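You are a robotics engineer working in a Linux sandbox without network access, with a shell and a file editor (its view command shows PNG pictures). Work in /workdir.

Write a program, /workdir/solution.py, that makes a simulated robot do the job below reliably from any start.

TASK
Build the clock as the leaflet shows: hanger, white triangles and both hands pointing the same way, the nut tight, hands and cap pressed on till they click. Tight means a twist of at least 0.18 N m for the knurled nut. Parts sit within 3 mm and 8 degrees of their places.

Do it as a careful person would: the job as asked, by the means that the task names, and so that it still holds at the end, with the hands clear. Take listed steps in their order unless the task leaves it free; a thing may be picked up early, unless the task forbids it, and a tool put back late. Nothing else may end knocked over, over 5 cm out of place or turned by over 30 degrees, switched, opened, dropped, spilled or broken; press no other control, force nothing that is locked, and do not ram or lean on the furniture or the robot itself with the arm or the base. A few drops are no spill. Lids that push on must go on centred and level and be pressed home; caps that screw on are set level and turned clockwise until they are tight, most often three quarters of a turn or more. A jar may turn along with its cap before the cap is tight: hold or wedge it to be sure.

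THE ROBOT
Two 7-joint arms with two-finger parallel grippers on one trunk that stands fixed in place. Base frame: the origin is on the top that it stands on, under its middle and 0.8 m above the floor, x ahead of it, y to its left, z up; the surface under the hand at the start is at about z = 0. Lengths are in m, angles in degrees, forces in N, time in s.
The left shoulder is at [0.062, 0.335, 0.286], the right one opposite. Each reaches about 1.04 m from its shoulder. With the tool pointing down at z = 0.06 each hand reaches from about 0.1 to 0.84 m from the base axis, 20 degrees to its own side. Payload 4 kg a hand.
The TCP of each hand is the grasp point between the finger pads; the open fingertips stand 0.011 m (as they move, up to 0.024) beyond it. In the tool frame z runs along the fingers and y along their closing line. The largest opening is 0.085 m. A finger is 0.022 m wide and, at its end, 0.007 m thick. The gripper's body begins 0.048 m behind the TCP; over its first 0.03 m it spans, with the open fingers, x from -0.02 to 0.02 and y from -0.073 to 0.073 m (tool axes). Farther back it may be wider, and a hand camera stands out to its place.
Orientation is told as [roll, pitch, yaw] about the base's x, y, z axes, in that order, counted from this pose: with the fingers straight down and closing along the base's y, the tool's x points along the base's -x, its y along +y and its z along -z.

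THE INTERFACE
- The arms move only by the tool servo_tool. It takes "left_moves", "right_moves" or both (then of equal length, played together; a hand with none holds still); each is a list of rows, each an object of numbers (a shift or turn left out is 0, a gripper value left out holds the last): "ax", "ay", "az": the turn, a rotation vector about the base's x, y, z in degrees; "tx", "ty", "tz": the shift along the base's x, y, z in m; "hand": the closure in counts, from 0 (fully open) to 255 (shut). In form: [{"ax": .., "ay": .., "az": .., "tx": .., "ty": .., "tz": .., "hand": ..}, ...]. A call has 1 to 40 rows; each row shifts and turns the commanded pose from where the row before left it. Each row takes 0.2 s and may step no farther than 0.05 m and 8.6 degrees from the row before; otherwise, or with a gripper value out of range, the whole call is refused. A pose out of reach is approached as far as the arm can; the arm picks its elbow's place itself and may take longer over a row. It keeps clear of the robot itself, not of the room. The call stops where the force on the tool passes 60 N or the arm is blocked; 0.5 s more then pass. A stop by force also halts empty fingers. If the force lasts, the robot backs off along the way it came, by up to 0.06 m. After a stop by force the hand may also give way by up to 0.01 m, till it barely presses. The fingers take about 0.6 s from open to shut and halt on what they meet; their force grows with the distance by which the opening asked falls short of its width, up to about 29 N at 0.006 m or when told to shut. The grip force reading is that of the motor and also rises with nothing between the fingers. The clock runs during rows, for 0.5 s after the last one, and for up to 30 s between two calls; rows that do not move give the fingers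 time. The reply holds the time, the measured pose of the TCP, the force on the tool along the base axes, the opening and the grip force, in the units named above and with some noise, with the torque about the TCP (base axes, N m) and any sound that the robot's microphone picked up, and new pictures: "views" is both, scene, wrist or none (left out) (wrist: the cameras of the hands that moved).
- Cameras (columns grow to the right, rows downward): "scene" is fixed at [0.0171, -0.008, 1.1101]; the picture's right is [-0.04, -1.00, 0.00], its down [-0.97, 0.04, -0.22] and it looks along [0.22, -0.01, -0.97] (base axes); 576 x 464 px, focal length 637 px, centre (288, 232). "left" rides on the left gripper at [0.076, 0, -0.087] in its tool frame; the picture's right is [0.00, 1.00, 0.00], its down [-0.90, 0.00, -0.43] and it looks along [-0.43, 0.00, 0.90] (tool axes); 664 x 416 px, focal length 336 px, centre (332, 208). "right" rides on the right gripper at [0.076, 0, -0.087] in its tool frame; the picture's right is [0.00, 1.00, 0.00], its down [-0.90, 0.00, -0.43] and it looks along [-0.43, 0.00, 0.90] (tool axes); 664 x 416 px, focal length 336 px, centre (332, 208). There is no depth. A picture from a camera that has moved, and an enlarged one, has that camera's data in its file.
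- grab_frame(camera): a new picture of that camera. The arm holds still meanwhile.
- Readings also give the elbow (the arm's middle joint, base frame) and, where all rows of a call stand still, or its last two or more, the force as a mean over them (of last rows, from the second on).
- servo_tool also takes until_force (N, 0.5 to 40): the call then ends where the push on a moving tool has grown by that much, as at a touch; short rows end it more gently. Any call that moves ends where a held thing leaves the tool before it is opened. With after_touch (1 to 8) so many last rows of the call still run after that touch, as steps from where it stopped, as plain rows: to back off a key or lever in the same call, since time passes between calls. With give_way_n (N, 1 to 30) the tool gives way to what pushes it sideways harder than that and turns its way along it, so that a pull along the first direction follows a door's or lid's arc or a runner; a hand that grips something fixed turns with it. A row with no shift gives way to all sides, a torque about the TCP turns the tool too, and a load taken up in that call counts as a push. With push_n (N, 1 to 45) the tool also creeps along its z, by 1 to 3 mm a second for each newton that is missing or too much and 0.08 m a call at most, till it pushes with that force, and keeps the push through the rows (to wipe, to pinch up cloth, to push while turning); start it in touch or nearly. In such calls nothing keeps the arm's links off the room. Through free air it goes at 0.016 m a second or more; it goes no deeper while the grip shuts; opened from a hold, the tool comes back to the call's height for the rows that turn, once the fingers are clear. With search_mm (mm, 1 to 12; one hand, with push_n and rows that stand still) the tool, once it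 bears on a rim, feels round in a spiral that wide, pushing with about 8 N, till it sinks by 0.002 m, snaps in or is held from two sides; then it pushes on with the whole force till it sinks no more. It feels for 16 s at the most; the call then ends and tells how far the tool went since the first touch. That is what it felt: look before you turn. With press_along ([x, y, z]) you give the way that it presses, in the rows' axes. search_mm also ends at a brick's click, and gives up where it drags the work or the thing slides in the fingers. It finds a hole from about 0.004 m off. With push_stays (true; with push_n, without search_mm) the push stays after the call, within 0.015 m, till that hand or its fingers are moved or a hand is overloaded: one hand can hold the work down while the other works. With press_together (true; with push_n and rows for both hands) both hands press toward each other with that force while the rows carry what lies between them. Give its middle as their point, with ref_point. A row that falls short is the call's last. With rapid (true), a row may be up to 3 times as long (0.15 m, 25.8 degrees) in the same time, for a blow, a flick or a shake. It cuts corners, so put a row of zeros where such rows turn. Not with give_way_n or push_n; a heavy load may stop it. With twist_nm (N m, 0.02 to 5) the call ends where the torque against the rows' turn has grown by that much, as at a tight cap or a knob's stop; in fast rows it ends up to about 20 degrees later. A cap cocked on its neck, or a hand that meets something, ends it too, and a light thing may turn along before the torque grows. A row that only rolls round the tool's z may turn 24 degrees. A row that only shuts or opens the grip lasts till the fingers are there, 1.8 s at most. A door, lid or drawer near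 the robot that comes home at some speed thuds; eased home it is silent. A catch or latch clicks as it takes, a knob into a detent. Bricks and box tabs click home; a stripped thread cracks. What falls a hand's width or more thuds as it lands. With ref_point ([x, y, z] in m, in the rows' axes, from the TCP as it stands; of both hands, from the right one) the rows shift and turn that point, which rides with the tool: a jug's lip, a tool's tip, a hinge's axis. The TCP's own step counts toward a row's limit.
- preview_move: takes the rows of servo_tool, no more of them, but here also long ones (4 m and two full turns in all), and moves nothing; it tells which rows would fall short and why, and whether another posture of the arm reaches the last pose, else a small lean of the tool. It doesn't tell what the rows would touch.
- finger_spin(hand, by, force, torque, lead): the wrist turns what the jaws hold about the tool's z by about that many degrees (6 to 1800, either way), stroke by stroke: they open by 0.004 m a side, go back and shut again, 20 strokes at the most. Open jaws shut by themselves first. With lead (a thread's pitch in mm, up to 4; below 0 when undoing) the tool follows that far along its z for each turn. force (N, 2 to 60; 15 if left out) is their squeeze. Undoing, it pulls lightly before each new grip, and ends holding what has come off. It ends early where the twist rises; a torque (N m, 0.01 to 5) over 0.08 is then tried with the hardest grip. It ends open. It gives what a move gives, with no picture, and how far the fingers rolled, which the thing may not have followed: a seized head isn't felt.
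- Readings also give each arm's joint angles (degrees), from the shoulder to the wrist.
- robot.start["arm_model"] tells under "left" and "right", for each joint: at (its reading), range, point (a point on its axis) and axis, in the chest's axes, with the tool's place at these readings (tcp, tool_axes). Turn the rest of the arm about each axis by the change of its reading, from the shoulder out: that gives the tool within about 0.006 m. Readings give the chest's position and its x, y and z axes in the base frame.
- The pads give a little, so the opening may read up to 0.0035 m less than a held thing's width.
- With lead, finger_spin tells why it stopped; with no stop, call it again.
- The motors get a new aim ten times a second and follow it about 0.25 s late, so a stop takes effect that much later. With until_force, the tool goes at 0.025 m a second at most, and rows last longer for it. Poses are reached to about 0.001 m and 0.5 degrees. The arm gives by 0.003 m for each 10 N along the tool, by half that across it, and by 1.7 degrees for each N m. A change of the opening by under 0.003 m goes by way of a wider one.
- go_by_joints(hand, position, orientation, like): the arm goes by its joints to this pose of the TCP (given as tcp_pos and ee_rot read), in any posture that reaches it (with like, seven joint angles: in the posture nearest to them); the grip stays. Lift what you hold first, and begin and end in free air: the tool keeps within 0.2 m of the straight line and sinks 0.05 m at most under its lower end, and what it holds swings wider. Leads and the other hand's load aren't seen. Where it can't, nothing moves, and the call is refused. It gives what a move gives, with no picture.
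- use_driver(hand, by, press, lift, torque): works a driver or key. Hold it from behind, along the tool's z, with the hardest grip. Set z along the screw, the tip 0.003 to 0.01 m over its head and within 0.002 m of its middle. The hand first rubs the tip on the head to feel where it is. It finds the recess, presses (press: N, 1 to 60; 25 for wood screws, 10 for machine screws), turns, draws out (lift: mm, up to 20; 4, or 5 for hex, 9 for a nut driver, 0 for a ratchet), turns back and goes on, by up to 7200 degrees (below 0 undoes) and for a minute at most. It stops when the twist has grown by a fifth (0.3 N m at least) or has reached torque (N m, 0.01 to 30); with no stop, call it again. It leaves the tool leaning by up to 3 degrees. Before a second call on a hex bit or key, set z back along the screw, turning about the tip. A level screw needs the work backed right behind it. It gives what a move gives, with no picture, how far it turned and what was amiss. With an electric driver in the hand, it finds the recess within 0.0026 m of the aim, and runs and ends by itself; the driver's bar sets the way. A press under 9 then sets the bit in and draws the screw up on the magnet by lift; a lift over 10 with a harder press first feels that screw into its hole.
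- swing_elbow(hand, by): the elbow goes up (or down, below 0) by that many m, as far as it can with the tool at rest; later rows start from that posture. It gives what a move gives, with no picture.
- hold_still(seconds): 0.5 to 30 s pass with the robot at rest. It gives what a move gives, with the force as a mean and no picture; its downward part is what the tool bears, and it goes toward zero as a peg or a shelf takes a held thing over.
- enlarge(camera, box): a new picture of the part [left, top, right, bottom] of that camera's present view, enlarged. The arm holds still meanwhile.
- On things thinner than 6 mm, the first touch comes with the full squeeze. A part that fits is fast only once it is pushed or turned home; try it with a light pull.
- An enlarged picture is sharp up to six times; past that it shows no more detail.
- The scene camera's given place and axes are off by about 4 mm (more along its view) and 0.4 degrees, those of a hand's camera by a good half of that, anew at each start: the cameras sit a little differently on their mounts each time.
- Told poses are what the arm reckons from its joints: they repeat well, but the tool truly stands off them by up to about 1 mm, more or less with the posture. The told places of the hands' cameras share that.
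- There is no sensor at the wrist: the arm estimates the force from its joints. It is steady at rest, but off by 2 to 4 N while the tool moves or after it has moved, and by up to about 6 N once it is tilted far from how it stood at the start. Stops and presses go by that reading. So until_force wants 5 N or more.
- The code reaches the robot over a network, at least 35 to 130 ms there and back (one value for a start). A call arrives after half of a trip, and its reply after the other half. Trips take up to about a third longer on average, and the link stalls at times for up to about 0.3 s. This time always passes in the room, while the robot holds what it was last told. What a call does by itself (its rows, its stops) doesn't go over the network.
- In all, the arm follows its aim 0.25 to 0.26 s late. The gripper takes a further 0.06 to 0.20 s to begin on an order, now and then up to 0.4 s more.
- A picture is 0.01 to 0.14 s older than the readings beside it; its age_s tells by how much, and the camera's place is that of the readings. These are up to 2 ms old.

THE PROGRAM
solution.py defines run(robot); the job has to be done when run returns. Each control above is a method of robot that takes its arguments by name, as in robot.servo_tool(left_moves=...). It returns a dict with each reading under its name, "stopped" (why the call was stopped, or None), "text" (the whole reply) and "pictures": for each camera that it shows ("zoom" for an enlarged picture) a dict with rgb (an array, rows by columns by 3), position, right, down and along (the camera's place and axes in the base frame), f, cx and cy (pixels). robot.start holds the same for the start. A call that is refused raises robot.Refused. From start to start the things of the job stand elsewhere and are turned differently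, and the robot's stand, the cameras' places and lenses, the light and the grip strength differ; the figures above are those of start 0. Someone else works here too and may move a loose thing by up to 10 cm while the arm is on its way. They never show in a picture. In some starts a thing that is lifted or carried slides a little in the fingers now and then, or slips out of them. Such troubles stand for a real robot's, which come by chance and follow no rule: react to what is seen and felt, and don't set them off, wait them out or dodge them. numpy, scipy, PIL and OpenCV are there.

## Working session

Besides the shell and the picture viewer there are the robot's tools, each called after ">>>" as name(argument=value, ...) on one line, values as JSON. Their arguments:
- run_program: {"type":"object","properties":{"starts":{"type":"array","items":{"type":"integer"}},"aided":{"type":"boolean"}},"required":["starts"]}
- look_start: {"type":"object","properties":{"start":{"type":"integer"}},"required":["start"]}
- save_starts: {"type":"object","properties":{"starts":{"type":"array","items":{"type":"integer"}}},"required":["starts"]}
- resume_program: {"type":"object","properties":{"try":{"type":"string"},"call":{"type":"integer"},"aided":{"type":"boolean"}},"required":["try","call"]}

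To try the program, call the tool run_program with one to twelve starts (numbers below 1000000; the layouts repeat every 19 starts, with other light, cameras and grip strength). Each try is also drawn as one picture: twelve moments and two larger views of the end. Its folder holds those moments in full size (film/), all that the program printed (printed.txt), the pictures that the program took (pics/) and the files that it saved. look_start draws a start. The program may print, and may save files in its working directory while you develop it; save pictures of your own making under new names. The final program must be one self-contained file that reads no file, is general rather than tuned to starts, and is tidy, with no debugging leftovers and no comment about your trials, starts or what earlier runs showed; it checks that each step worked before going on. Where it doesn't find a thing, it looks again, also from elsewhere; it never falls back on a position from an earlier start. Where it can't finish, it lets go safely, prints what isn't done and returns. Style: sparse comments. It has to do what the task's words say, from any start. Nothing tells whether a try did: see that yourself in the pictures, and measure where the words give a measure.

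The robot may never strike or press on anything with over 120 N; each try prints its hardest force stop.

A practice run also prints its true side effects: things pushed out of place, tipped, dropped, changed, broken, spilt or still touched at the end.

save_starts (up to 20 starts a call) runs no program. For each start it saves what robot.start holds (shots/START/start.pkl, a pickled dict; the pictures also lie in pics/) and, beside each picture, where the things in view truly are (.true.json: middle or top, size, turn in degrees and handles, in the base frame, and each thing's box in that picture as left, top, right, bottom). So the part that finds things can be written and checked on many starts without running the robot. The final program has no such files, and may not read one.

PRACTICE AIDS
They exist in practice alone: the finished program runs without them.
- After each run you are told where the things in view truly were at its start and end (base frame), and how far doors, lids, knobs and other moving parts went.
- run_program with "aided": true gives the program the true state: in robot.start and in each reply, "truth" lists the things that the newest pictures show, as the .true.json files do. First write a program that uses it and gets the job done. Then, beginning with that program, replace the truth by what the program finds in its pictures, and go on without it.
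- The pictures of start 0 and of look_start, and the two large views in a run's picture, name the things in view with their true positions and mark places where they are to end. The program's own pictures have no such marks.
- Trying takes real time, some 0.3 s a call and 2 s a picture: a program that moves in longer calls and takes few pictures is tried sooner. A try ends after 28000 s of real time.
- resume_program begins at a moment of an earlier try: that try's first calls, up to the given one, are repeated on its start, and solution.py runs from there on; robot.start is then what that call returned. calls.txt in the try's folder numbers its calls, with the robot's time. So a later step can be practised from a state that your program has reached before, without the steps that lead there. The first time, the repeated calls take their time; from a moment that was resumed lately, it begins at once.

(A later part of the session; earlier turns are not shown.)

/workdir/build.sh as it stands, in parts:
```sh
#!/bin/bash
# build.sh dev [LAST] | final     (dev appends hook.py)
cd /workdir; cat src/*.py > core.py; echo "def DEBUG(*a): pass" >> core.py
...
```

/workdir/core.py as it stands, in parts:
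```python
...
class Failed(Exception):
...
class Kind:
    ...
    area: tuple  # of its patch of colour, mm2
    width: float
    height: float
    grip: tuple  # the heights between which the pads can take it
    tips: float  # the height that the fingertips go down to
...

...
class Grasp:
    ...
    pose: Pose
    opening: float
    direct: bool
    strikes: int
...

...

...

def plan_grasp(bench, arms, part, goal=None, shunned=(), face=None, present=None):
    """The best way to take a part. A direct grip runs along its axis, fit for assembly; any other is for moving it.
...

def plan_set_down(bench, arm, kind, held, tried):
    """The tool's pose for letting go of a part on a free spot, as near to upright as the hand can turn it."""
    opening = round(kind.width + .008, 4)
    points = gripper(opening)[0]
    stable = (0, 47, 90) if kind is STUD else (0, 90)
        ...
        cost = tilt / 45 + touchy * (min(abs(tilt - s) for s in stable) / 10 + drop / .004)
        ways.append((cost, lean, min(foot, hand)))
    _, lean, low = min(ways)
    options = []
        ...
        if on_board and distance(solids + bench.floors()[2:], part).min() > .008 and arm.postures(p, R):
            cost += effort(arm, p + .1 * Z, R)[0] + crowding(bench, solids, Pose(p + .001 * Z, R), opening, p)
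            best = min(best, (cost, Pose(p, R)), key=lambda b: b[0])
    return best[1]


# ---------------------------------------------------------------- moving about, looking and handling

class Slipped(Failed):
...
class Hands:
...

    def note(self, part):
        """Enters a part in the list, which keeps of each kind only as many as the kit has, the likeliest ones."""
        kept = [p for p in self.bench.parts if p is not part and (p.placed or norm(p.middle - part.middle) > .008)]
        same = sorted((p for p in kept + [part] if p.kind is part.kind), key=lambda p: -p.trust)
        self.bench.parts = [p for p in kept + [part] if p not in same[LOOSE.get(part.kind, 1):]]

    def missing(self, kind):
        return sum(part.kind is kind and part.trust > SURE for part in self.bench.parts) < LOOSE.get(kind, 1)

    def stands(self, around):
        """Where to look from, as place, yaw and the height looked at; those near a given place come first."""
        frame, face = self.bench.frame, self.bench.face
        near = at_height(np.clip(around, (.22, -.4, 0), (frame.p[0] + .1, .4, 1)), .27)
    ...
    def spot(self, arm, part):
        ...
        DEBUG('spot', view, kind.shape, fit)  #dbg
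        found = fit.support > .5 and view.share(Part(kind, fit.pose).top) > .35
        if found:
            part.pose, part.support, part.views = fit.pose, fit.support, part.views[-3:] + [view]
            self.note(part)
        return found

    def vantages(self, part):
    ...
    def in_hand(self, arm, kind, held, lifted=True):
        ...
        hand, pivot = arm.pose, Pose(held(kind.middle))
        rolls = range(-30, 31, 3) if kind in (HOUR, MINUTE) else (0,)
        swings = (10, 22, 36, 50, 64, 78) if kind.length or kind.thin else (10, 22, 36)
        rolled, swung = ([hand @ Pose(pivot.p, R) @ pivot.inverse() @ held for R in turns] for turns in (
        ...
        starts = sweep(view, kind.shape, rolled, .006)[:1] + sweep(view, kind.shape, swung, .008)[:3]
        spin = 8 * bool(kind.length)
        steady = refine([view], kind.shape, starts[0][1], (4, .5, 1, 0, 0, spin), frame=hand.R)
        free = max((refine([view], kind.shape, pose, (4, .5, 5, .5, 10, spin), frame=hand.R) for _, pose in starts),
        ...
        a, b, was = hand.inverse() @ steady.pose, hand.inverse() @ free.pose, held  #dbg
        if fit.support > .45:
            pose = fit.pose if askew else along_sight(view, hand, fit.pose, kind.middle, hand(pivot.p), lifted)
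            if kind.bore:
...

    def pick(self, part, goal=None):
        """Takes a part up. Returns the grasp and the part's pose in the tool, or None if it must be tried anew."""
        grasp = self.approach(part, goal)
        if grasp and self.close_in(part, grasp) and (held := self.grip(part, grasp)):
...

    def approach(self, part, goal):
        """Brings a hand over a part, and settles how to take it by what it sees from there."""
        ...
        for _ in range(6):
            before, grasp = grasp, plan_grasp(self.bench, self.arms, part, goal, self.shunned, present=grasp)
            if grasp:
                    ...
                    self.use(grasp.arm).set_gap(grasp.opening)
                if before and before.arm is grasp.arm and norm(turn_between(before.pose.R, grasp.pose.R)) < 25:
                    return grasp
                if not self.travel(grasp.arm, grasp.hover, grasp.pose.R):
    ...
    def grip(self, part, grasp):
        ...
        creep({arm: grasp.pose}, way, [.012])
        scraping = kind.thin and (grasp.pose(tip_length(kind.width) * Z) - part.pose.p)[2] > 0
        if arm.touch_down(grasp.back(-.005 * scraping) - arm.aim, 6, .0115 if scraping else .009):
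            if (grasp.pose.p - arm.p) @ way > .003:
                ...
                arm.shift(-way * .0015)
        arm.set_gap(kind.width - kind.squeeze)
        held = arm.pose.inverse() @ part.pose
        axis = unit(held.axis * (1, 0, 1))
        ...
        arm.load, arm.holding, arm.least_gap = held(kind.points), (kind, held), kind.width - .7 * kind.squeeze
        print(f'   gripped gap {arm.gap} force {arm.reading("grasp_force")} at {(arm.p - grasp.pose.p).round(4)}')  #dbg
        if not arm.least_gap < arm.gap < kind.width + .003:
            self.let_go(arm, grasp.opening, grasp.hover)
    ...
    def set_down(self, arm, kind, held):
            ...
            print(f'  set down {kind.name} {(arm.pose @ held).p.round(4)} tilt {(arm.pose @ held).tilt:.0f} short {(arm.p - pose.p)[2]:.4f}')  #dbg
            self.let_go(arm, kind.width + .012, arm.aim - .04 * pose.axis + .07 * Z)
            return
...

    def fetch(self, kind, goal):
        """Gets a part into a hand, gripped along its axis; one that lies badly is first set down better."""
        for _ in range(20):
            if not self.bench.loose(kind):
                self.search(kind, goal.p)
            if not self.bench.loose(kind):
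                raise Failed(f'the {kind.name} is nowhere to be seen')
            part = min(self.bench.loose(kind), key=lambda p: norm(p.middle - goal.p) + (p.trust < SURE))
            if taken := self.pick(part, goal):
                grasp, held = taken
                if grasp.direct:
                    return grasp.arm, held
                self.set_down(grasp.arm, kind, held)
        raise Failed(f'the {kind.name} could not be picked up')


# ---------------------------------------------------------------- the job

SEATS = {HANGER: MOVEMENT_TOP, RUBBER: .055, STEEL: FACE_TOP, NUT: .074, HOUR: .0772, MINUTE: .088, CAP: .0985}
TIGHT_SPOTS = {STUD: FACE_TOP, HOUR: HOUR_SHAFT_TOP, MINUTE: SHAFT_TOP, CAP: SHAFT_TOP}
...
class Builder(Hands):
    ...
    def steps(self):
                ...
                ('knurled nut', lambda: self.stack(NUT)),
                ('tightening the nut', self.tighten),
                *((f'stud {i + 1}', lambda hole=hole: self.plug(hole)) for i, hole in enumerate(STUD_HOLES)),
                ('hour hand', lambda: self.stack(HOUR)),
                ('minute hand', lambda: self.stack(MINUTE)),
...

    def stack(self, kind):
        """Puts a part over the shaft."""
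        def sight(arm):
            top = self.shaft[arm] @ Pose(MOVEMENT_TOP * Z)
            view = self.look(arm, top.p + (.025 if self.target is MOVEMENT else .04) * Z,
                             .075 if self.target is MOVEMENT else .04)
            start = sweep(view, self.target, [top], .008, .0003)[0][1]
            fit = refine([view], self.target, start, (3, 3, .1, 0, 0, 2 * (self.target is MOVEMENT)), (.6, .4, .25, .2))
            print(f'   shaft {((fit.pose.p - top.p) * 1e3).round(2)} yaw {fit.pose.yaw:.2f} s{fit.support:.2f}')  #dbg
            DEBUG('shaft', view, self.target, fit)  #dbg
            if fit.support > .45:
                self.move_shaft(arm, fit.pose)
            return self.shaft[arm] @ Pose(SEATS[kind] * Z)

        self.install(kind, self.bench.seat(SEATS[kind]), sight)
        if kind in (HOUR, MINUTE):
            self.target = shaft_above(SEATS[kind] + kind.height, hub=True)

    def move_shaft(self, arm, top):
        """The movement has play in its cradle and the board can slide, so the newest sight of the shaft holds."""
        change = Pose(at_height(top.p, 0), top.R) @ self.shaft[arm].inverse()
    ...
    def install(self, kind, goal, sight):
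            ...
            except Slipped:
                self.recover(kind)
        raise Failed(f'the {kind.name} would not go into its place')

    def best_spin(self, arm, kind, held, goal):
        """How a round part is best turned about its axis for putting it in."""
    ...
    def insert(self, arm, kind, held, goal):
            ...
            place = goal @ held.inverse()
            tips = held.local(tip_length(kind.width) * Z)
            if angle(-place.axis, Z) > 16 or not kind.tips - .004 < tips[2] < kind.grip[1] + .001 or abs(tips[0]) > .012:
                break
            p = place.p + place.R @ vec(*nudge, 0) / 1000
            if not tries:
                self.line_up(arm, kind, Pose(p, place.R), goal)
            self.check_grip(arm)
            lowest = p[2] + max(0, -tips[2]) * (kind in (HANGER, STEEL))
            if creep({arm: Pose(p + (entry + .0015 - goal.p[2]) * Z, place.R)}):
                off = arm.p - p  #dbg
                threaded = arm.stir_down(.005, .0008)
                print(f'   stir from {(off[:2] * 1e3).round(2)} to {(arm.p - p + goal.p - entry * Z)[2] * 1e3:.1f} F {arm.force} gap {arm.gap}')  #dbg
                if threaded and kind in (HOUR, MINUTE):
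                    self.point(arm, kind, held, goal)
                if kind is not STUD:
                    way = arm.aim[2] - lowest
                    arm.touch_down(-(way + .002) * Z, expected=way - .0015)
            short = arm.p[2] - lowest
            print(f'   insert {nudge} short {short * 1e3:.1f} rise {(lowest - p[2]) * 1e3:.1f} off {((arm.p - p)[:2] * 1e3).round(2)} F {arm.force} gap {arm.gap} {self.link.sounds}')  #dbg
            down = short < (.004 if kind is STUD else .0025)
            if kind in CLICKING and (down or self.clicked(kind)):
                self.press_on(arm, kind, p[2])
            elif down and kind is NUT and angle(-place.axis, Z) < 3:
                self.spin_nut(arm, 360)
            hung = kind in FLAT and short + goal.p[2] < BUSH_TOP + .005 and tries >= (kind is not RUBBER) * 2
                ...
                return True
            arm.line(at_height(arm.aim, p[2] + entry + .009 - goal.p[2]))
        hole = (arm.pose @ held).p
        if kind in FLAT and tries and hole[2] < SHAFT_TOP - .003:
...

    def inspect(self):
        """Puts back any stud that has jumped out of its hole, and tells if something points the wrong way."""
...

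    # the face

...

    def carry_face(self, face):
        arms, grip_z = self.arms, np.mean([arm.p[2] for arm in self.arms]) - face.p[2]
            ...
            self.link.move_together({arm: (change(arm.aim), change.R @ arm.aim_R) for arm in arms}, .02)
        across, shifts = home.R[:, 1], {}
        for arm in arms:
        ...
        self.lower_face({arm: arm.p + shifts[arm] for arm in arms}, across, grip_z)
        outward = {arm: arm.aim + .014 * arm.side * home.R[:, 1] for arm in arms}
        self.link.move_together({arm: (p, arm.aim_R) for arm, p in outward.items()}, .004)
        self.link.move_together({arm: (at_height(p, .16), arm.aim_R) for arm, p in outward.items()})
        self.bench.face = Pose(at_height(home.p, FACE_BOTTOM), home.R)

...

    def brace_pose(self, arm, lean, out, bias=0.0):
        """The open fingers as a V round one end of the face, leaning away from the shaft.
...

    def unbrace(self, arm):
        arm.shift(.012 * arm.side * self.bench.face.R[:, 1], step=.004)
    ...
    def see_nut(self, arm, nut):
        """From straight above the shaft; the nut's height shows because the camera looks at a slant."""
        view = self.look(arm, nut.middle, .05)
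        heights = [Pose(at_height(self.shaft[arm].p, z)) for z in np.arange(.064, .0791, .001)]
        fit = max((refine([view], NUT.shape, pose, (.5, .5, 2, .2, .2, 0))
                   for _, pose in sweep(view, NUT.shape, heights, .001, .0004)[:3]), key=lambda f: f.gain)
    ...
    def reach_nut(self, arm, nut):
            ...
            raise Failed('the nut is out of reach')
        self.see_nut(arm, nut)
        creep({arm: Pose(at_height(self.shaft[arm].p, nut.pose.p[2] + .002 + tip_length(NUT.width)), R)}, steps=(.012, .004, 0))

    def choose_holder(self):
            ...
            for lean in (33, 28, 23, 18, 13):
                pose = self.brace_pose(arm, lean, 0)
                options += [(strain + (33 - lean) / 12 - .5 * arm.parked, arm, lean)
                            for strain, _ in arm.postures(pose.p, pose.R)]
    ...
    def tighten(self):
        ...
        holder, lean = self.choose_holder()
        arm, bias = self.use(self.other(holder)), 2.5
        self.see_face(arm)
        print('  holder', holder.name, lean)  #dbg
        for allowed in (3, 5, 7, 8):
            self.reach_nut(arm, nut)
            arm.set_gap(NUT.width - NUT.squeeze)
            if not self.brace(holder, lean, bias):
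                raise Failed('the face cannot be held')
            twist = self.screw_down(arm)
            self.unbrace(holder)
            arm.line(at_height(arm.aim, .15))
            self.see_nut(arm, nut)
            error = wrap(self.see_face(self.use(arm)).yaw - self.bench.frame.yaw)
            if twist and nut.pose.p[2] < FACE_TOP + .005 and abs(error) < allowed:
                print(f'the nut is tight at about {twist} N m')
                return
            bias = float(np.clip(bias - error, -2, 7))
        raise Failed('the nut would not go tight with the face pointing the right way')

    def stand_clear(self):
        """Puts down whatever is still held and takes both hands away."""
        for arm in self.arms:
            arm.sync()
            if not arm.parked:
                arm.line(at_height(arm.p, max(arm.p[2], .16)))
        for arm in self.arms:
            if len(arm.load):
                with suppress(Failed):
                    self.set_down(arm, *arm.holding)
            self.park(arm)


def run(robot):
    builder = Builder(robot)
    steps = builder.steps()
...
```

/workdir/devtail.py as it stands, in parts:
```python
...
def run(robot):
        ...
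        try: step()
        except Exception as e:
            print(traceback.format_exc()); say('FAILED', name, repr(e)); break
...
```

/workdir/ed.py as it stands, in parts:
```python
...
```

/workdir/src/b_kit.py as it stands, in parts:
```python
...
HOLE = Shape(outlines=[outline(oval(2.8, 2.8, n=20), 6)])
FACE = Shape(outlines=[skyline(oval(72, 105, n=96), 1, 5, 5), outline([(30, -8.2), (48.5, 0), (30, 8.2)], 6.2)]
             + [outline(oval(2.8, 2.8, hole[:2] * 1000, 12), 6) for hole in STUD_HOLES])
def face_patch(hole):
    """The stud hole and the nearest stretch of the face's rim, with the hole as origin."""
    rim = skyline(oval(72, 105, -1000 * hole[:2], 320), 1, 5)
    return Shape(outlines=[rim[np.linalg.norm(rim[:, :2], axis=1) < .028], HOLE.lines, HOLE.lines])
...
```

```bash
cd /workdir && sed -i 's/n=96), 1, 5, 5)/n=96), 1, 4, 5)/; s/320), 1, 5)/320), 1, 4)/' src/b_kit.py && ./build.sh dev >/dev/null; cat > t_roll2.py <<'E'
from t_roll import *
for run in ('035_start140','035_start139','035_start141','035_start144','035_start143'):
    for n,k,gap,b in hands(run):
        if k not in (HOUR,MINUTE): continue
        out=[]
        for mask in (0,1):
            v,pose=dv(run,n+'_'); t=v.told@b.arms[0].bracket.inverse(); h=t.inverse()@pose
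            if mask:
                for link in finger_links(round(gap+.002,3)): v.hide(t(link))
            poses=[Pose(pose.p,pose.R@turn(Z,a)) for a in range(-30,31,3)]
            sw=sweep(v,k.shape,poses,.006)
            f=refine([v],k.shape,sw[0][1],(4,.5,1,0,0,8),frame=t.R); hh=t.inverse()@f.pose
            out.append(f'{wrap(heading(hh.R[:,0])-180):6.1f} s{f.support:.2f} {(hh.p*1e3).round(1)}')
            if run.endswith('140') and mask: draw(v,k.shape,f.pose,f'v/r{n}.png')
        print(run[-3:],n,k.name[0],gap,*out,sep=' | ')
E
python t_roll2.py; python mont.py v/m.png 4 .5 v/r0[89]*.png
```

```text
140 | 086 | h | 0.0149 |    9.0 s0.55 [-1.4 -0.3 27.4] |    9.7 s0.47 [-1.1  0.1 27. ]
140 | 087 | h | 0.0149 |    9.5 s0.54 [-1.6 -0.3 27.1] |   10.8 s0.51 [-2.   0.4 27.5]
140 | 089 | h | 0.0149 |    9.6 s0.51 [-1.6 -0.3 27.3] |    9.6 s0.53 [-1.6 -0.3 27.3]
140 | 090 | h | 0.0139 |   13.3 s0.39 [-1.5 -0.3 27.4] |   11.5 s0.41 [-1.9 -0.  27.3]
140 | 094 | m | 0.0139 |  -18.3 s0.44 [-0.9  0.  27. ] |   -7.6 s0.35 [-0.8  0.8 27.1]
140 | 095 | m | 0.0139 |  -10.8 s0.43 [-1.   0.  27.2] |  -10.8 s0.45 [-1.   0.  27.2]
140 | 097 | m | 0.0139 |  -18.4 s0.39 [-1.   0.  27.2] |    8.1 s0.41 [-1.1  0.  27.3]
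140 | 098 | m | 0.0139 |  -19.8 s0.49 [-1.2 -0.  27.4] |  -10.1 s0.40 [-1.1  0.  27.3]
139 | 079 | h | 0.0147 |   -0.1 s0.79 [-0.5  0.1 28. ] |   -0.1 s0.79 [-0.5  0.1 28. ]
139 | 080 | h | 0.0147 |    0.0 s0.70 [-0.5  0.1 28. ] |    0.0 s0.70 [-0.5  0.1 28. ]
139 | 082 | h | 0.0147 |   -0.1 s0.68 [-0.5  0.1 28.1] |   -0.1 s0.68 [-0.5  0.1 28.1]
139 | 083 | h | 0.0147 |   -0.0 s0.67 [-0.4  0.1 28. ] |   -0.0 s0.67 [-0.4  0.1 28. ]
139 | 087 | m | 0.014 |  160.4 s0.75 [ 0.3 -0.1 28.3] |  160.4 s0.75 [ 0.3 -0.1 28.3]
139 | 088 | m | 0.014 |  160.4 s0.70 [ 0.7 -0.1 27.9] |  160.4 s0.70 [ 0.7 -0.1 27.9]
139 | 090 | m | 0.014 |  160.2 s0.66 [ 0.1 -0.1 28.5] |  160.2 s0.66 [ 0.1 -0.1 28.5]
139 | 091 | m | 0.014 |  160.1 s0.68 [ 0.1 -0.1 28.4] |  160.1 s0.68 [ 0.1 -0.1 28.4]
141 | 079 | h | 0.0141 | -159.2 s0.72 [ 0.7 -0.  27.7] | -159.2 s0.72 [ 0.7 -0.  27.6]
141 | 080 | h | 0.0141 | -159.1 s0.71 [ 0.6 -0.1 27.8] | -159.1 s0.71 [ 0.7 -0.1 27.8]
141 | 082 | h | 0.0141 | -159.2 s0.66 [ 0.8 -0.  27.5] | -159.2 s0.66 [ 0.8 -0.  27.5]
141 | 083 | h | 0.0141 | -159.1 s0.63 [ 1.  -0.  27.1] | -159.1 s0.64 [ 1.  -0.  27.1]
141 | 087 | m | 0.0147 |  -56.5 s0.31 [-0.8  0.3 30.8] |  -67.4 s0.32 [-0.8  0.1 30.6]
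141 | 088 | m | 0.0147 |  -55.9 s0.37 [-0.6  0.  30.2] |  -64.0 s0.31 [-0.5 -0.5 30.3]
141 | 090 | m | 0.0147 |  -55.6 s0.31 [-0.7  0.  30.3] |  -36.1 s0.43 [-0.8 -0.5 30.6]
141 | 091 | m | 0.0141 |  -67.0 s0.47 [ 0.3 -0.2 30.7] |  -67.0 s0.59 [ 0.3 -0.2 30.7]
141 | 092 | m | 0.0141 |  -67.1 s0.46 [ 0.3 -0.2 30.7] |  -67.1 s0.60 [ 0.3 -0.2 30.7]
144 | 094 | h | 0.0143 |  105.2 s0.44 [-0.3  0.3 27.5] |  105.2 s0.49 [-0.4  0.3 27.6]
144 | 095 | h | 0.0143 |  104.5 s0.58 [-0.4  0.4 27.8] |  104.4 s0.65 [-0.4  0.4 27.9]
144 | 097 | h | 0.0143 |  105.0 s0.51 [-0.8  0.5 28.2] |  105.1 s0.57 [-0.8  0.5 28.2]
144 | 098 | h | 0.014 |  112.2 s0.56 [-1.6  0.3 27.3] |  112.2 s0.61 [-1.6  0.2 27.5]
144 | 099 | h | 0.014 |  112.2 s0.52 [-1.7  0.1 27.7] |  112.2 s0.56 [-1.7  0.1 27.7]
144 | 103 | m | 0.0148 | -179.5 s0.88 [-0.2  0.  25.9] | -179.5 s0.88 [-0.2  0.  25.9]
144 | 104 | m | 0.0148 | -179.6 s0.84 [-0.6  0.  26.4] | -179.6 s0.84 [-0.6  0.  26.4]
144 | 106 | m | 0.0148 | -179.7 s0.75 [ 0.6  0.3 25.4] | -179.7 s0.75 [ 0.6  0.3 25.4]
144 | 107 | m | 0.0148 | -179.6 s0.61 [-0.4 -0.1 26.2] | -179.6 s0.61 [-0.4 -0.1 26.2]
143 | 077 | h | 0.0148 |  179.5 s0.76 [-1.3 -0.  28. ] |  179.5 s0.76 [-1.3 -0.  28. ]
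143 | 078 | h | 0.0148 |  179.6 s0.73 [-1.4 -0.  28.1] |  179.6 s0.73 [-1.4 -0.  28.1]
143 | 080 | h | 0.0148 |  179.4 s0.55 [-0.9  0.  27.9] |  179.4 s0.55 [-0.9  0.  27.9]
143 | 081 | h | 0.0148 |  179.8 s0.65 [-1.1 -0.  27.6] |  179.8 s0.65 [-1.1 -0.  27.6]
143 | 085 | m | 0.0148 | -179.4 s0.84 [ 0.9 -0.2 27.5] | -179.4 s0.84 [ 0.9 -0.2 27.5]
143 | 086 | m | 0.0148 | -179.4 s0.83 [ 0.8 -0.2 27.9] | -179.4 s0.83 [ 0.8 -0.2 27.9]
143 | 088 | m | 0.0144 | -165.1 s0.73 [ 0.8  0.1 27.7] | -165.1 s0.73 [ 0.9  0.1 27.6]
143 | 089 | m | 0.0144 | -164.9 s0.77 [ 0.7  0.1 27.6] | -164.9 s0.77 [ 0.7  0.1 27.6]
```

View /workdir/v/m.png

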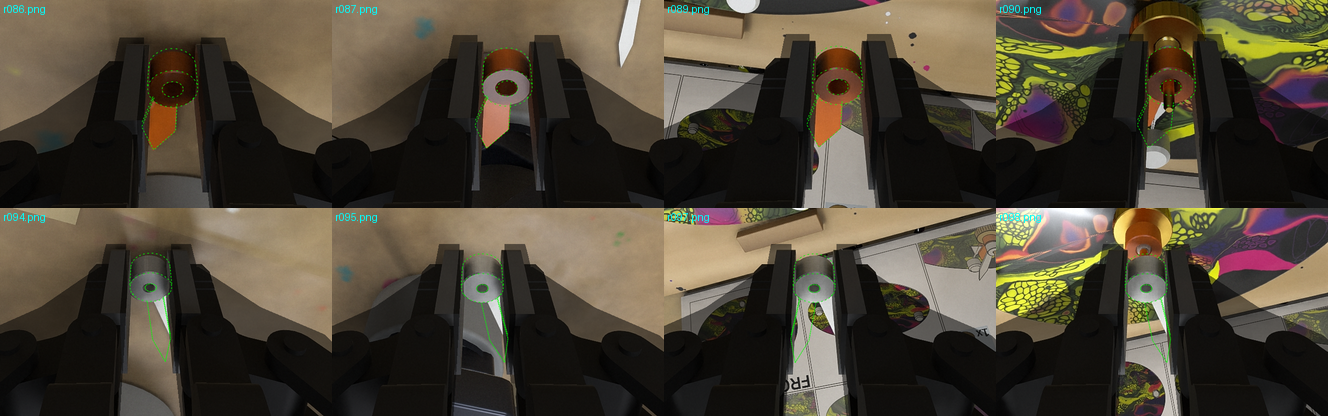

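```bash
cd /workdir && python - <<'E'
from ed import *
# ---- grasp planning
sub('d_bench','''    opening: float
    direct: bool''','''    width: float
    opening: float
    direct: bool''')
between('d_bench','def plan_grasp(','def plan_set_down(','''def ways_to_take(part, moves):
    """Grips as cost, directness, the spot between the pads, the tool's axes and the part's width between them.
    A direct grip runs along the part's axis, fit for assembly; any other is for moving it.
    moves: how often it has been moved already."""
    kind, pose, hub = part.kind, part.pose, part.kind in (HOUR, MINUTE)
    centres = [pose(vec(x, 0, np.mean(kind.grip))) for x in ((.004, .023, .042) if kind is HANGER else (0,))]
    for spin in np.arange(0, 360, 180 if kind is HANGER else 11.25):
        risks = hub * ((spin % 45 != 22.5) + (not 90 < spin < 270))  # off the hub's flats, blade behind the fingers
        leans = range(-165, 181, 15) if spin % 22.5 == 0 or pose.tilt > 10 else ()
        for lean, roll in [(a, b) for a in (0, 9, -9) for b in (0, 5, -5)] + [(a, 0) for a in leans if a]:
            R = pose.R @ tool(spin, lean) @ turn(X, roll)
            slant, askew, direct = angle(-R[:, 2], Z), abs(R[2, 1]), abs(lean) < 10 and risks < 2
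            cost = slant / 60 + 3 * askew + abs(roll) / 8 + abs(math.sin(math.radians(spin))) * bool(kind.length)
            detour = 4 + 2 * moves + max(abs(lean) - 60, 0) / 20 + abs(lean) / 100
            if slant <= 71 and askew < (.8 if abs(lean) < 10 else .3):
                if direct:
                    yield cost + 1.3 * risks + abs(lean) / (4 if kind is STUD else 12), True, centres[0], R, kind.width
                for centre in centres[direct:]:
                    yield cost + detour, False, centre, R, kind.width
    lying = pose.yaw if kind.length else heading(pose.axis)
    for centre, yaw, lean in product(centres, range(0, 360, 15), range(0, 71, 10)):
        R = tool(lying + yaw, lean)
        x, y, _ = ((part.points - centre) @ R).T
        low, high = y[np.abs(x) < .012].min(), y[np.abs(x) < .012].max()
        if high - low < kind.width + .006:
            yield 12 + 2 * moves + lean / 40 + 200 * (high - low), False, centre + (low + high) / 2 * R[:, 1], R, high - low


def plan_grasp(bench, arms, part, goal=None, shunned=(), face=None, present=None, moves=0):
    """The best way to take a part. present: a grasp that a hand already stands ready for."""
    kind = part.kind
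    solids = sorted((s.distance(part.middle[None])[0], i, s) for i, s in enumerate(bench.things(part, face)))
    solids = [s for far, _, s in solids if far < (.36 if s.pose.p[2] > .04 else .14)]
    failures = {arm: [g.pose for g in shunned if g.arm is arm and norm(g.pose.p - part.middle) < .07] for arm in arms}
    best = None
    for cost, direct, centre, R, width in sorted(ways_to_take(part, moves), key=lambda way: way[0]):
        cost += .6 * (present is not None and norm(turn_between(present.pose.R, R)) > 4)
        if best and cost > best.cost:
            continue
        strikes = {arm: sum(norm(turn_between(R, bad.R)) < 25 and norm(bad.local(centre)[:2]) < .016
                            for bad in failures[arm]) for arm in arms}
        able = [arm for arm in arms if strikes[arm] < 2 and arm.postures(centre - .02 * R[:, 2], R)
                and (not (direct and goal and kind.length) or arm.postures(goal.p + .03 * Z, goal.R @ part.pose.R.T @ R))]
        grip = able and fit_fingers(bench, solids, kind, centre, R, width, direct)
        if not grip:
            continue
        extra, pose, opening = grip
        for arm in able:
            grasp = Grasp(arm, pose, width, opening, direct, strikes[arm], cost + extra + len(failures[arm]) / 2)
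            hidden = [1 - bench.sees(p + R @ arm.bracket.p, part) for p in (grasp.hover, grasp.back(.035))]
            grasp.cost += effort(arm, grasp.hover, R)[0] + .4 * arm.parked + max(-.8 * arm.side * centre[1], 0)
            grasp.cost += 1.5 * sum(hidden)
            if grasp.cost < (best.cost if best else math.inf):
                best = grasp
    return best


def fit_fingers(bench, solids, kind, centre, R, width, direct):
    """Where on the pads the part should lie so that the hand clears everything: cost, the tool's pose, opening."""
    way_out = distance(solids, np.linspace(centre, centre - .07 * R[:, 2], 8))
    if not bench.on_shaft(centre) and way_out.min() < min(kind.width / 2, .007, way_out[0] - .001):
        return None
    deepest = np.mean(kind.grip) - kind.tips if direct or kind.thin else .005
    shallowest = deepest - min(.0039, kind.grip[1] - kind.tips - .0011) if direct or kind.thin else .0015
    floors, best = bench.floors(), None
    for extra, spare in ((0, .013), (.7, .007)):
        opening = round(width + spare, 3)
        corners = np.array([(x, side * (gap / 2 + y), tip_length(gap)) for x in np.linspace(-.011, .011, 9)
                            for side in (1, -1) for y in (0, .007) for gap in (width, opening)])
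        for x in (0, .003, -.003, .006, -.006) + (.0085, -.0085) * (not direct):
            if best and best[0] < extra + abs(x) * 130:
                continue
            poses = [(h, Pose(centre - R @ vec(x, 0, tip_length(width) - h), R))
                     for h in np.linspace(deepest, shallowest, 5)]
            poses = [(h, pose) for h, pose in poses if distance(floors, pose(corners)).min() > .0007]
            for h, pose in poses[::2] if direct else poses[:1]:
                crowded = crowding(bench, solids, pose, opening, centre)
                cost = extra + abs(x) * 130 + (deepest - h) * (900 if kind is STEEL else 250) + crowded
                if cost < (best[0] if best else math.inf):
                    best = cost, pose, opening
                if crowded < 3:
                    break
    return best


''')
sub('d_bench',"    opening = round(kind.width + .008, 4)\n","    opening = round(arm.gap + .008, 3)\n")
sub('d_bench',"        ways.append((cost, lean, min(foot, hand)))\n    _, lean, low = min(ways)","        ways.append((cost, lean, tilt, min(foot, hand)))\n    _, lean, tilt, low = min(ways)")
sub('d_bench','''            cost += effort(arm, p + .1 * Z, R)[0] + crowding(bench, solids, Pose(p + .001 * Z, R), opening, p)
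''','''            cost += effort(arm, p + .1 * Z, R)[0] + crowding(bench, solids, Pose(p + .001 * Z, R), opening, p)
            if kind is STUD and 20 < tilt < 70:  # it will lean on its head and peg, and be taken along its axis
                slanted = tool(heading(R @ held.axis), 47)
                again = Pose(part.mean(0) - .03 * slanted[:, 2] + .003 * Z, slanted)
                strain = effort(arm, again(-.1 * Z), slanted)[0] + crowding(bench, solids, again, .027, p)
                cost += min(strain, 8)
''')
# ---- handling
sub('e_hands','''    def pick(self, part, goal=None):
        """Takes a part up. Returns the grasp and the part's pose in the tool, or None if it must be tried anew."""
        grasp = self.approach(part, goal)''','''    def pick(self, part, goal=None, moves=0):
        """Takes a part up. Returns the grasp and the part's pose in the tool, or None if it must be tried anew."""
        grasp = self.approach(part, goal, moves)''')
sub('e_hands',"def approach(self, part, goal):","def approach(self, part, goal, moves):")
sub('e_hands',"plan_grasp(self.bench, self.arms, part, goal, self.shunned, present=grasp)","plan_grasp(self.bench, self.arms, part, goal, self.shunned, None, grasp, moves)")
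sub('e_hands',"                if before and before.arm is grasp.arm and norm(turn_between(before.pose.R, grasp.pose.R)) < 25:\n","                if before and before.arm is grasp.arm and norm(turn_between(before.pose.R, grasp.pose.R)) < 25:\n")
sub('e_hands',"        scraping = kind.thin and (grasp.pose(tip_length(kind.width) * Z) - part.pose.p)[2] > 0\n",
"""        between = part.points[np.abs(grasp.pose.local(part.points)[:, 0]) < .012]
        scraping = kind.thin and grasp.pose(tip_length(kind.width) * Z)[2] > between[:, 2].min() - .0003
""")
between('e_hands',"        arm.set_gap(kind.width - kind.squeeze)\n        held","        print(f'   gripped",'''        narrowest = min(kind.width, grasp.width, kind.height if grasp.width != kind.width and not kind.thin else 1)
        arm.set_gap(max(narrowest - kind.squeeze, 0))
        held = arm.pose.inverse() @ part.pose
        R = align(held.axis, held.axis * (1, 0, 1)) @ held.R if grasp.width == kind.width else held.R
        held = Pose(held(kind.middle) * (1, 0, 1) - R @ kind.middle, R)
        arm.load, arm.holding, arm.least_gap = held(kind.points), (kind, held), narrowest - .7 * kind.squeeze
''')
sub('e_hands',"if not arm.least_gap < arm.gap < kind.width + .003:","if not arm.least_gap < arm.gap < max(kind.width, grasp.width) + .003:")
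sub('e_hands',"self.let_go(arm, kind.width + .012, arm.aim - .04","self.let_go(arm, arm.gap + .012, arm.aim - .04")
sub('e_hands',"        rolls = range(-30, 31, 3) if kind in (HOUR, MINUTE) else (0,)\n","""        blade_shows = kind is HANGER or kind.length and held.R[0, 0] > 0
        rolls = range(-30, 31, 3) if blade_shows and kind is not HANGER else (0,)
""")
sub('e_hands',"        spin = 8 * bool(kind.length)\n        steady","        spin = 8 * blade_shows\n        steady")
sub('e_hands',"        if fit.support > .45:\n            pose = fit.pose if askew","        if fit.support > (.45 if blade_shows or not kind.length else .3):\n            pose = fit.pose if askew")
between('e_hands',"    def fetch(self","",'''    def fetch(self, kind, goal):
        """Gets a part into a hand, gripped along its axis; one that lies badly is first set down better.
        One that has fallen on the face goes first."""
        moves = 0
        for _ in range(20):
            if not self.bench.loose(kind):
                self.search(kind, goal.p)
            if not self.bench.loose(kind):
                raise Failed(f'the {kind.name} is nowhere to be seen')
            part = min(self.bench.loose(kind),
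                       key=lambda p: (p.middle[2] < FACE_TOP, p.trust < SURE, not p.moved, norm(p.middle - goal.p)))
            if taken := self.pick(part, goal, moves):
                grasp, held = taken
                if grasp.direct:
                    return grasp.arm, held
                self.set_down(grasp.arm, kind, held)
                moves += 1
        raise Failed(f'the {kind.name} could not be picked up')
'''.replace(' not p.moved,',''))
between('e_hands',"    def note(self","    def missing",'''    def note(self, part):
        """Enters a part in the list, which keeps of each kind only as many as the kit has, the likeliest ones.
        False if it is only one of those in their places, seen again."""
        others = [p for p in self.bench.parts if p is not part]
        if not part.placed and any(p.placed and p.kind is part.kind and norm(p.middle - part.middle) < .006 for p in others):
            return False
        kept = [p for p in others if p.placed or norm(p.middle - part.middle) > (.013 if part.placed else .008)]
        same = sorted((p for p in kept + [part] if p.kind is part.kind), key=lambda p: -p.trust)
        self.bench.parts = [p for p in kept + [part] if p not in same[LOOSE.get(part.kind, 1):]]
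        return True

''')
sub('e_hands','''        found = fit.support > .5 and view.share(Part(kind, fit.pose).top) > .35
        if found:
            part.pose, part.support, part.views = fit.pose, fit.support, part.views[-3:] + [view]
            self.note(part)
        return found
''','''        if fit.support < .5 or view.share(Part(kind, fit.pose).top) < .35:
            return False
        part.pose, part.support, part.views = fit.pose, fit.support, part.views[-3:] + [view]
        return self.note(part)
''')
E
grep -n "gripper(" src/*.py | head -20
```

```text
src/c_arm.py:258:def gripper(gap):
src/d_bench.py:210:    points, room = gripper(opening)
src/d_bench.py:311:    points = gripper(opening)[0]
src/d_bench.py:317:        foot, hand = (held(kind.points) @ R[2]).min(), ((points @ R[2]) - gripper(opening)[1]).min()
src/e_hands.py:38:        points = pose(np.r_[gripper(round(arm.gap, 2))[0][::3], arm.load])
```

```bash
cd /workdir && python - <<'E'
from ed import *
sub('e_hands','''        narrowest = min(kind.width, grasp.width, kind.height if grasp.width != kind.width and not kind.thin else 1)
''','''        square_on = grasp.width == kind.width
        narrowest = min(kind.width, grasp.width if square_on or kind.thin else kind.height)
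''')
sub('e_hands',"@ held.R if grasp.width == kind.width else held.R","@ held.R if square_on else held.R")

between('f_job',"    def stack(self","    def move_shaft",'''    def stack(self, kind):
        """Puts a part over the shaft."""
        if kind in (HOUR, MINUTE):
            self.check_studs()
        self.install(kind, self.bench.seat(SEATS[kind]), lambda arm: self.see_shaft(arm) @ Pose(SEATS[kind] * Z))
        if kind in (HOUR, MINUTE):
            self.target = shaft_above(SEATS[kind] + kind.height, hub=True)

    def see_shaft(self, arm):
        top, bare = self.shaft[arm] @ Pose(MOVEMENT_TOP * Z), self.target is MOVEMENT
        view = self.look(arm, top.p + (.025 if bare else .04) * Z, .075 if bare else .04)
        start = sweep(view, self.target, [top], .008, .0003)[0][1]
        fit = refine([view], self.target, start, (3, 3, .1, 0, 0, 2 * bare), (.6, .4, .25, .2))
        print(f'   shaft {((fit.pose.p - top.p) * 1e3).round(2)} yaw {fit.pose.yaw:.2f} s{fit.support:.2f}')  #dbg
        DEBUG('shaft', view, self.target, fit)  #dbg
        if fit.support > .45:
            self.move_shaft(arm, fit.pose)
        return self.shaft[arm]

''')
sub('f_job','''                self.recover(kind)
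        raise Failed(f'the {kind.name} would not go into its place')''','''                self.recover(kind)
                if kind in CLICKING:
                    self.check_studs()
        raise Failed(f'the {kind.name} would not go into its place')''')
between('f_job',"            tips = held.local(","            if kind in CLICKING and (down",'''            tips = held.local(tip_length(kind.width) * Z)
            corner = tips[2] - .011 * abs(held.axis[0]) - .014 * abs(held.axis[1])
            if (angle(-place.axis, Z) > 16 or abs(tips[0]) > .012 or tips[2] > kind.grip[1] + .001
                    or (corner if kind is STUD else tips[2]) < kind.tips - .004):
                break
            p = place.p + place.R @ vec(*nudge, 0) / 1000
            if not tries:
                self.line_up(arm, kind, Pose(p, place.R), goal)
            self.check_grip(arm)
            lowest = p[2] + max(0, -tips[2]) * (kind in (HANGER, STEEL))
            threaded = creep({arm: Pose(p + (entry + .0015 - goal.p[2]) * Z, place.R)})
            if threaded:
                off = arm.p - p  #dbg
                threaded = arm.stir_down(np.clip(corner - .0018, .003, .005) if kind is STUD else .005, .0008)
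                print(f'   stir from {(off[:2] * 1e3).round(2)} to {(arm.p - p + goal.p - entry * Z)[2] * 1e3:.1f} F {arm.force} gap {arm.gap} corner {corner * 1e3:.1f} {threaded}')  #dbg
                if threaded and kind in (HOUR, MINUTE):
                    self.point(arm, kind, held, goal)
                if kind is not STUD:
                    way = arm.aim[2] - lowest
                    arm.touch_down(-(way + .002) * Z, expected=way - .0015)
            short = arm.p[2] - lowest
            print(f'   insert {nudge} short {short * 1e3:.1f} rise {(lowest - p[2]) * 1e3:.1f} off {((arm.p - p)[:2] * 1e3).round(2)} F {arm.force} gap {arm.gap} {self.link.sounds}')  #dbg
            down = threaded if kind is STUD else short < .0025  # a stud drops the rest of the way: a push tips the clock
''')
sub('f_job',"            arm.line(at_height(arm.aim, p[2] + entry + .009 - goal.p[2]))\n","            arm.line(at_height(arm.aim, p[2] + entry + .009 - goal.p[2]), step=.001 if kind is STUD else .01)\n")
between('f_job',"    def inspect(self)","    # the face",'''    def check_studs(self):
        """Puts back any stud that has jumped out of its hole."""
        bench = self.bench
        for _ in range(4):
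            arm = self.use(min(self.arms, key=lambda arm: arm.parked))
            arm.set_gap(.085)
            self.see_face(arm)
            empty = STUD_HOLES
            for yaws in ((35, -35, 145, 215), (90, -90), (180, 0)):
                if empty and self.perch(arm, at_height(bench.frame.p, .19), bench.frame.yaw + vec(*yaws)):
                    empty = [hole for hole in empty if not self.seated(arm, STUD, bench.face @ Pose(hole))]
            if not empty:
                return
            for hole in empty:
                bench.parts = [part for part in bench.parts if norm(part.pose.p - bench.face(hole)) > .01]
            for hole in empty:
                self.plug(hole)
        raise Failed('a stud will not stay in its hole')

    def inspect(self):
        self.check_studs()
        pointing = {part.kind.name: part.pose for part in self.bench.parts if part.kind.length}
        for name, pose in (pointing | {'face': self.bench.face}).items():
            if abs(error := wrap(pose.yaw - self.bench.frame.yaw)) > 8:
                raise Failed(f'the {name} points {error:.0f} degrees off')

''')
between('f_job',"    def carry_face(self","        across, shifts = home","""    def move_face(self, face, to):
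        \"\"\"Takes the clasped face from one pose to another, turning it in small steps.\"\"\"
        swing = wrap(to.yaw - face.yaw)
        stops = [Pose(face.p + t * (to.p - face.p), turn(Z, t * swing) @ face.R)
                 for t in np.linspace(0, 1, math.ceil(abs(swing) / 8) + 2)]
        for before, stop in zip(stops, stops[1:]):
            change = stop @ before.inverse()
            self.link.move_together({arm: (change(arm.aim), change.R @ arm.aim_R) for arm in self.arms}, .02)
        return to

    def unclasp(self):
        outward = {arm: arm.aim + .014 * arm.aim_R[:, 0] for arm in self.arms}
        self.link.move_together({arm: (p, arm.aim_R) for arm, p in outward.items()}, .004)
        self.link.move_together({arm: (at_height(p, .16), arm.aim_R) for arm, p in outward.items()})

    def carry_face(self, face):
        arms, grip_z = self.arms, np.mean([arm.p[2] for arm in self.arms]) - face.p[2]
        home = self.bench.seat(SHAFT_TOP + .009)
        for stop in (Pose(at_height(face.p, home.p[2]), face.R), home):
            face = self.move_face(face, stop)
""")
between('f_job',"        outward = {arm: arm.aim + .014 * arm.side","        self.bench.face = Pose(at_height(home","        self.unclasp()\n")
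sub('f_job',"                ('tightening the nut', self.tighten),\n","                ('tightening the nut', self.tighten),\n                ('squaring the face', self.square_face),\n")
between('f_job',"    def brace_pose(self","    def unbrace",'''    def brace_pose(self, arm, lean, out, yaw):
        """The open fingers as a V round one end of the face, leaning away from the shaft."""
        face = Pose(at_height(self.shaft[arm].p, FACE_BOTTOM), turn(Z, yaw))
        R = face.R @ tool(-90 * arm.side, -lean)
        corner = face(vec(0, arm.side * (.0918 - .007 * math.tan(math.radians(lean)) + out), -.007))
        return Pose(corner - R @ vec(-.011, 0, tip_length(.07)), R)

    def brace(self, arm, lean):
        """Takes the face as it lies and turns it a little past its place, for the nut will drag it back."""
        arm.set_gap(.07)
        wide, snug = (self.brace_pose(arm, lean, out, self.bench.face.yaw) for out in (.014, -.0015))
        if not (self.travel(arm, wide.p + .075 * Z, wide.R) and arm.line(wide.p) and arm.line(snug.p, step=.002)):
            raise Failed('the face cannot be held')
        ahead = self.brace_pose(arm, lean, -.0015, self.bench.frame.yaw + 2)
        arm.line(ahead.p, ahead.R, .002)

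''')
sub('f_job',"self.brace_pose(arm, lean, 0)\n","self.brace_pose(arm, lean, 0, self.bench.frame.yaw)\n")
sub('f_job',"        self.see_nut(arm, nut)\n        creep(","        self.see_nut(arm, nut)\n        creep(")
sub('f_job','''        view = self.look(arm, nut.middle, .05)
        heights = [Pose(at_height(self.shaft[arm].p, z)) for z in np.arange(.064, .0791, .001)]
''','''        foot = self.see_shaft(arm).p
        view = self.look(arm, at_height(foot, nut.middle[2]), .05)
        heights = [Pose(at_height(foot, z)) for z in np.arange(.064, .0791, .001)]
''')
between('f_job',"        arm, bias = self.use","    def stand_clear",'''        print('  holder', holder.name, lean)  #dbg
        for _ in range(3):
            arm = self.use(self.other(holder))
            self.see_face(arm)
            self.reach_nut(arm, nut)
            arm.set_gap(NUT.width - NUT.squeeze)
            self.brace(holder, lean)
            twist = self.screw_down(arm)
            self.unbrace(holder)
            arm.line(at_height(arm.aim, .15))
            self.see_nut(arm, nut)
            if twist and nut.pose.p[2] < FACE_TOP + .005:
                print(f'the nut is tight at about {twist} N m')
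                return
        raise Failed('the nut would not go tight')

    def square_face(self):
        """Turns the face back with both hands if the nut has dragged it along."""
        for allowed in (3, 3.5, 4.5, 6):
            face = self.see_face(self.use(self.nearest_arm(self.bench.face.p)))
            error = wrap(face.yaw - self.bench.frame.yaw)
            if abs(error + .7) < allowed:
                return
            if self.clasp(face):
                self.move_face(face, Pose(face.p, turn(Z, -error - np.sign(error)) @ face.R))
                self.unclasp()
        raise Failed('the face will not point the right way')

''')
E
python - <<'E'
s=open('/workdir/devtail.py').read()
s=s.replace("def run(robot):\n","""_call = Link.call
class TooLong(BaseException): pass
def _limited(self, name, **a):
    if self.readings['clock'] > _P.limit: _P.limit = 1e9; raise TooLong
    return _call(self, name, **a)
Link.call = _limited
def run(robot):
    _P.limit = max(1900, robot.start['clock'] + 700)
""").replace("except Exception as e:","except (Exception, TooLong) as e:")
open('/workdir/devtail.py','w').write(s)
E
./build.sh dev; python lint.py core.py
cat > t_mc.py <<'E'
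from st import *
import time
rng=np.random.default_rng(int(sys.argv[3]) if len(sys.argv)>3 else 0)
run,step=sys.argv[1].split(':'); b=state(run,int(step)); bench=b.bench; N=int(sys.argv[2])
bench.parts=[p for p in bench.parts if p.placed]
cases=[(STUD,90),(STUD,47),(STUD,180),(CAP,90),(CAP,0),(CAP,180),(HOUR,0),(MINUTE,0),(HOUR,180),(NUT,0),(STEEL,0)] if int(step)>4 else [(HANGER,0),(RUBBER,0)]
for kind,tilt in cases:
    res=[];bad=[];t0=time.time()
    while len(res)<N:
        R=turn(Z,rng.uniform(0,360))@turn(Y,tilt); c=bench.frame(vec(rng.uniform(-.14,.14),rng.uniform(-.15,.15),0))
        p=c-R@kind.middle; p[2]=BOARD_TOP-(kind.points@R[2]).min(); part=Part(kind,Pose(p,R))
        if distance(bench.things()+bench.floors()[2:],part.points).min()<.0003: continue
        g=plan_grasp(bench,b.arms,part,bench.seat(.07))
        res.append('x' if g is None else 'D' if g.direct else 'n' if g.width==kind.width else 'r')
        if g is None: bad.append((bench.frame.local(c)[:2]*1e3).round().astype(int).tolist())
    print(kind.name,tilt,{k:res.count(k) for k in 'Dnrx'},bad,f'{(time.time()-t0)/N:.1f}s',flush=True)
E
(python t_mc.py 035_start133:8 30 > v/mc1.txt 2>&1 &) ; python t_mc.py 035_start138:1 40; sleep 200; cat v/mc1.txt
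```

```text
2366 solution.py
undefined {'sys'}
unused {'run'} set()
self attrs unknown set()
long [481, 496, 847, 949, 1102, 1130, 1147, 1277, 1410, 1459, 1890, 2167, 2170, 2173, 2235]
stud 90 {'D': 0, 'n': 22, 'r': 5, 'x': 3} [[64, 13], [52, 45], [-11, 77]] 0.7s
Traceback (most recent call last):
  File "/workdir/t_mc.py", line 13, in <module>
    g=plan_grasp(bench,b.arms,part,bench.seat(.07))
  File "/workdir/core.py", line 1140, in plan_grasp
    for cost, direct, centre, R, width in sorted(ways_to_take(part, moves), key=lambda way: way[0]):
                                          ~~~~~~^^^^^^^^^^^^^^^^^^^^^^^^^^^^^^^^^^^^^^^^^^^^^^^^^^^
  File "/workdir/core.py", line 1122, in ways_to_take
    for centre in centres[direct:]:
                  ~~~~~~~^^^^^^^^^
TypeError: slice indices must be integers or None or have an __index__ methodTraceback (most recent call last):
  File "/workdir/t_mc.py", line 13, in <module>
    g=plan_grasp(bench,b.arms,part,bench.seat(.07))
  File "/workdir/core.py", line 1140, in plan_grasp
    for cost, direct, centre, R, width in sorted(ways_to_take(part, moves), key=lambda way: way[0]):
                                          ~~~~~~^^^^^^^^^^^^^^^^^^^^^^^^^^^^^^^^^^^^^^^^^^^^^^^^^^^
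  File "/workdir/core.py", line 1122, in ways_to_take
    for centre in centres[direct:]:
                  ~~~~~~~^^^^^^^^^
TypeError: slice indices must be integers or None or have an __index__ method
```

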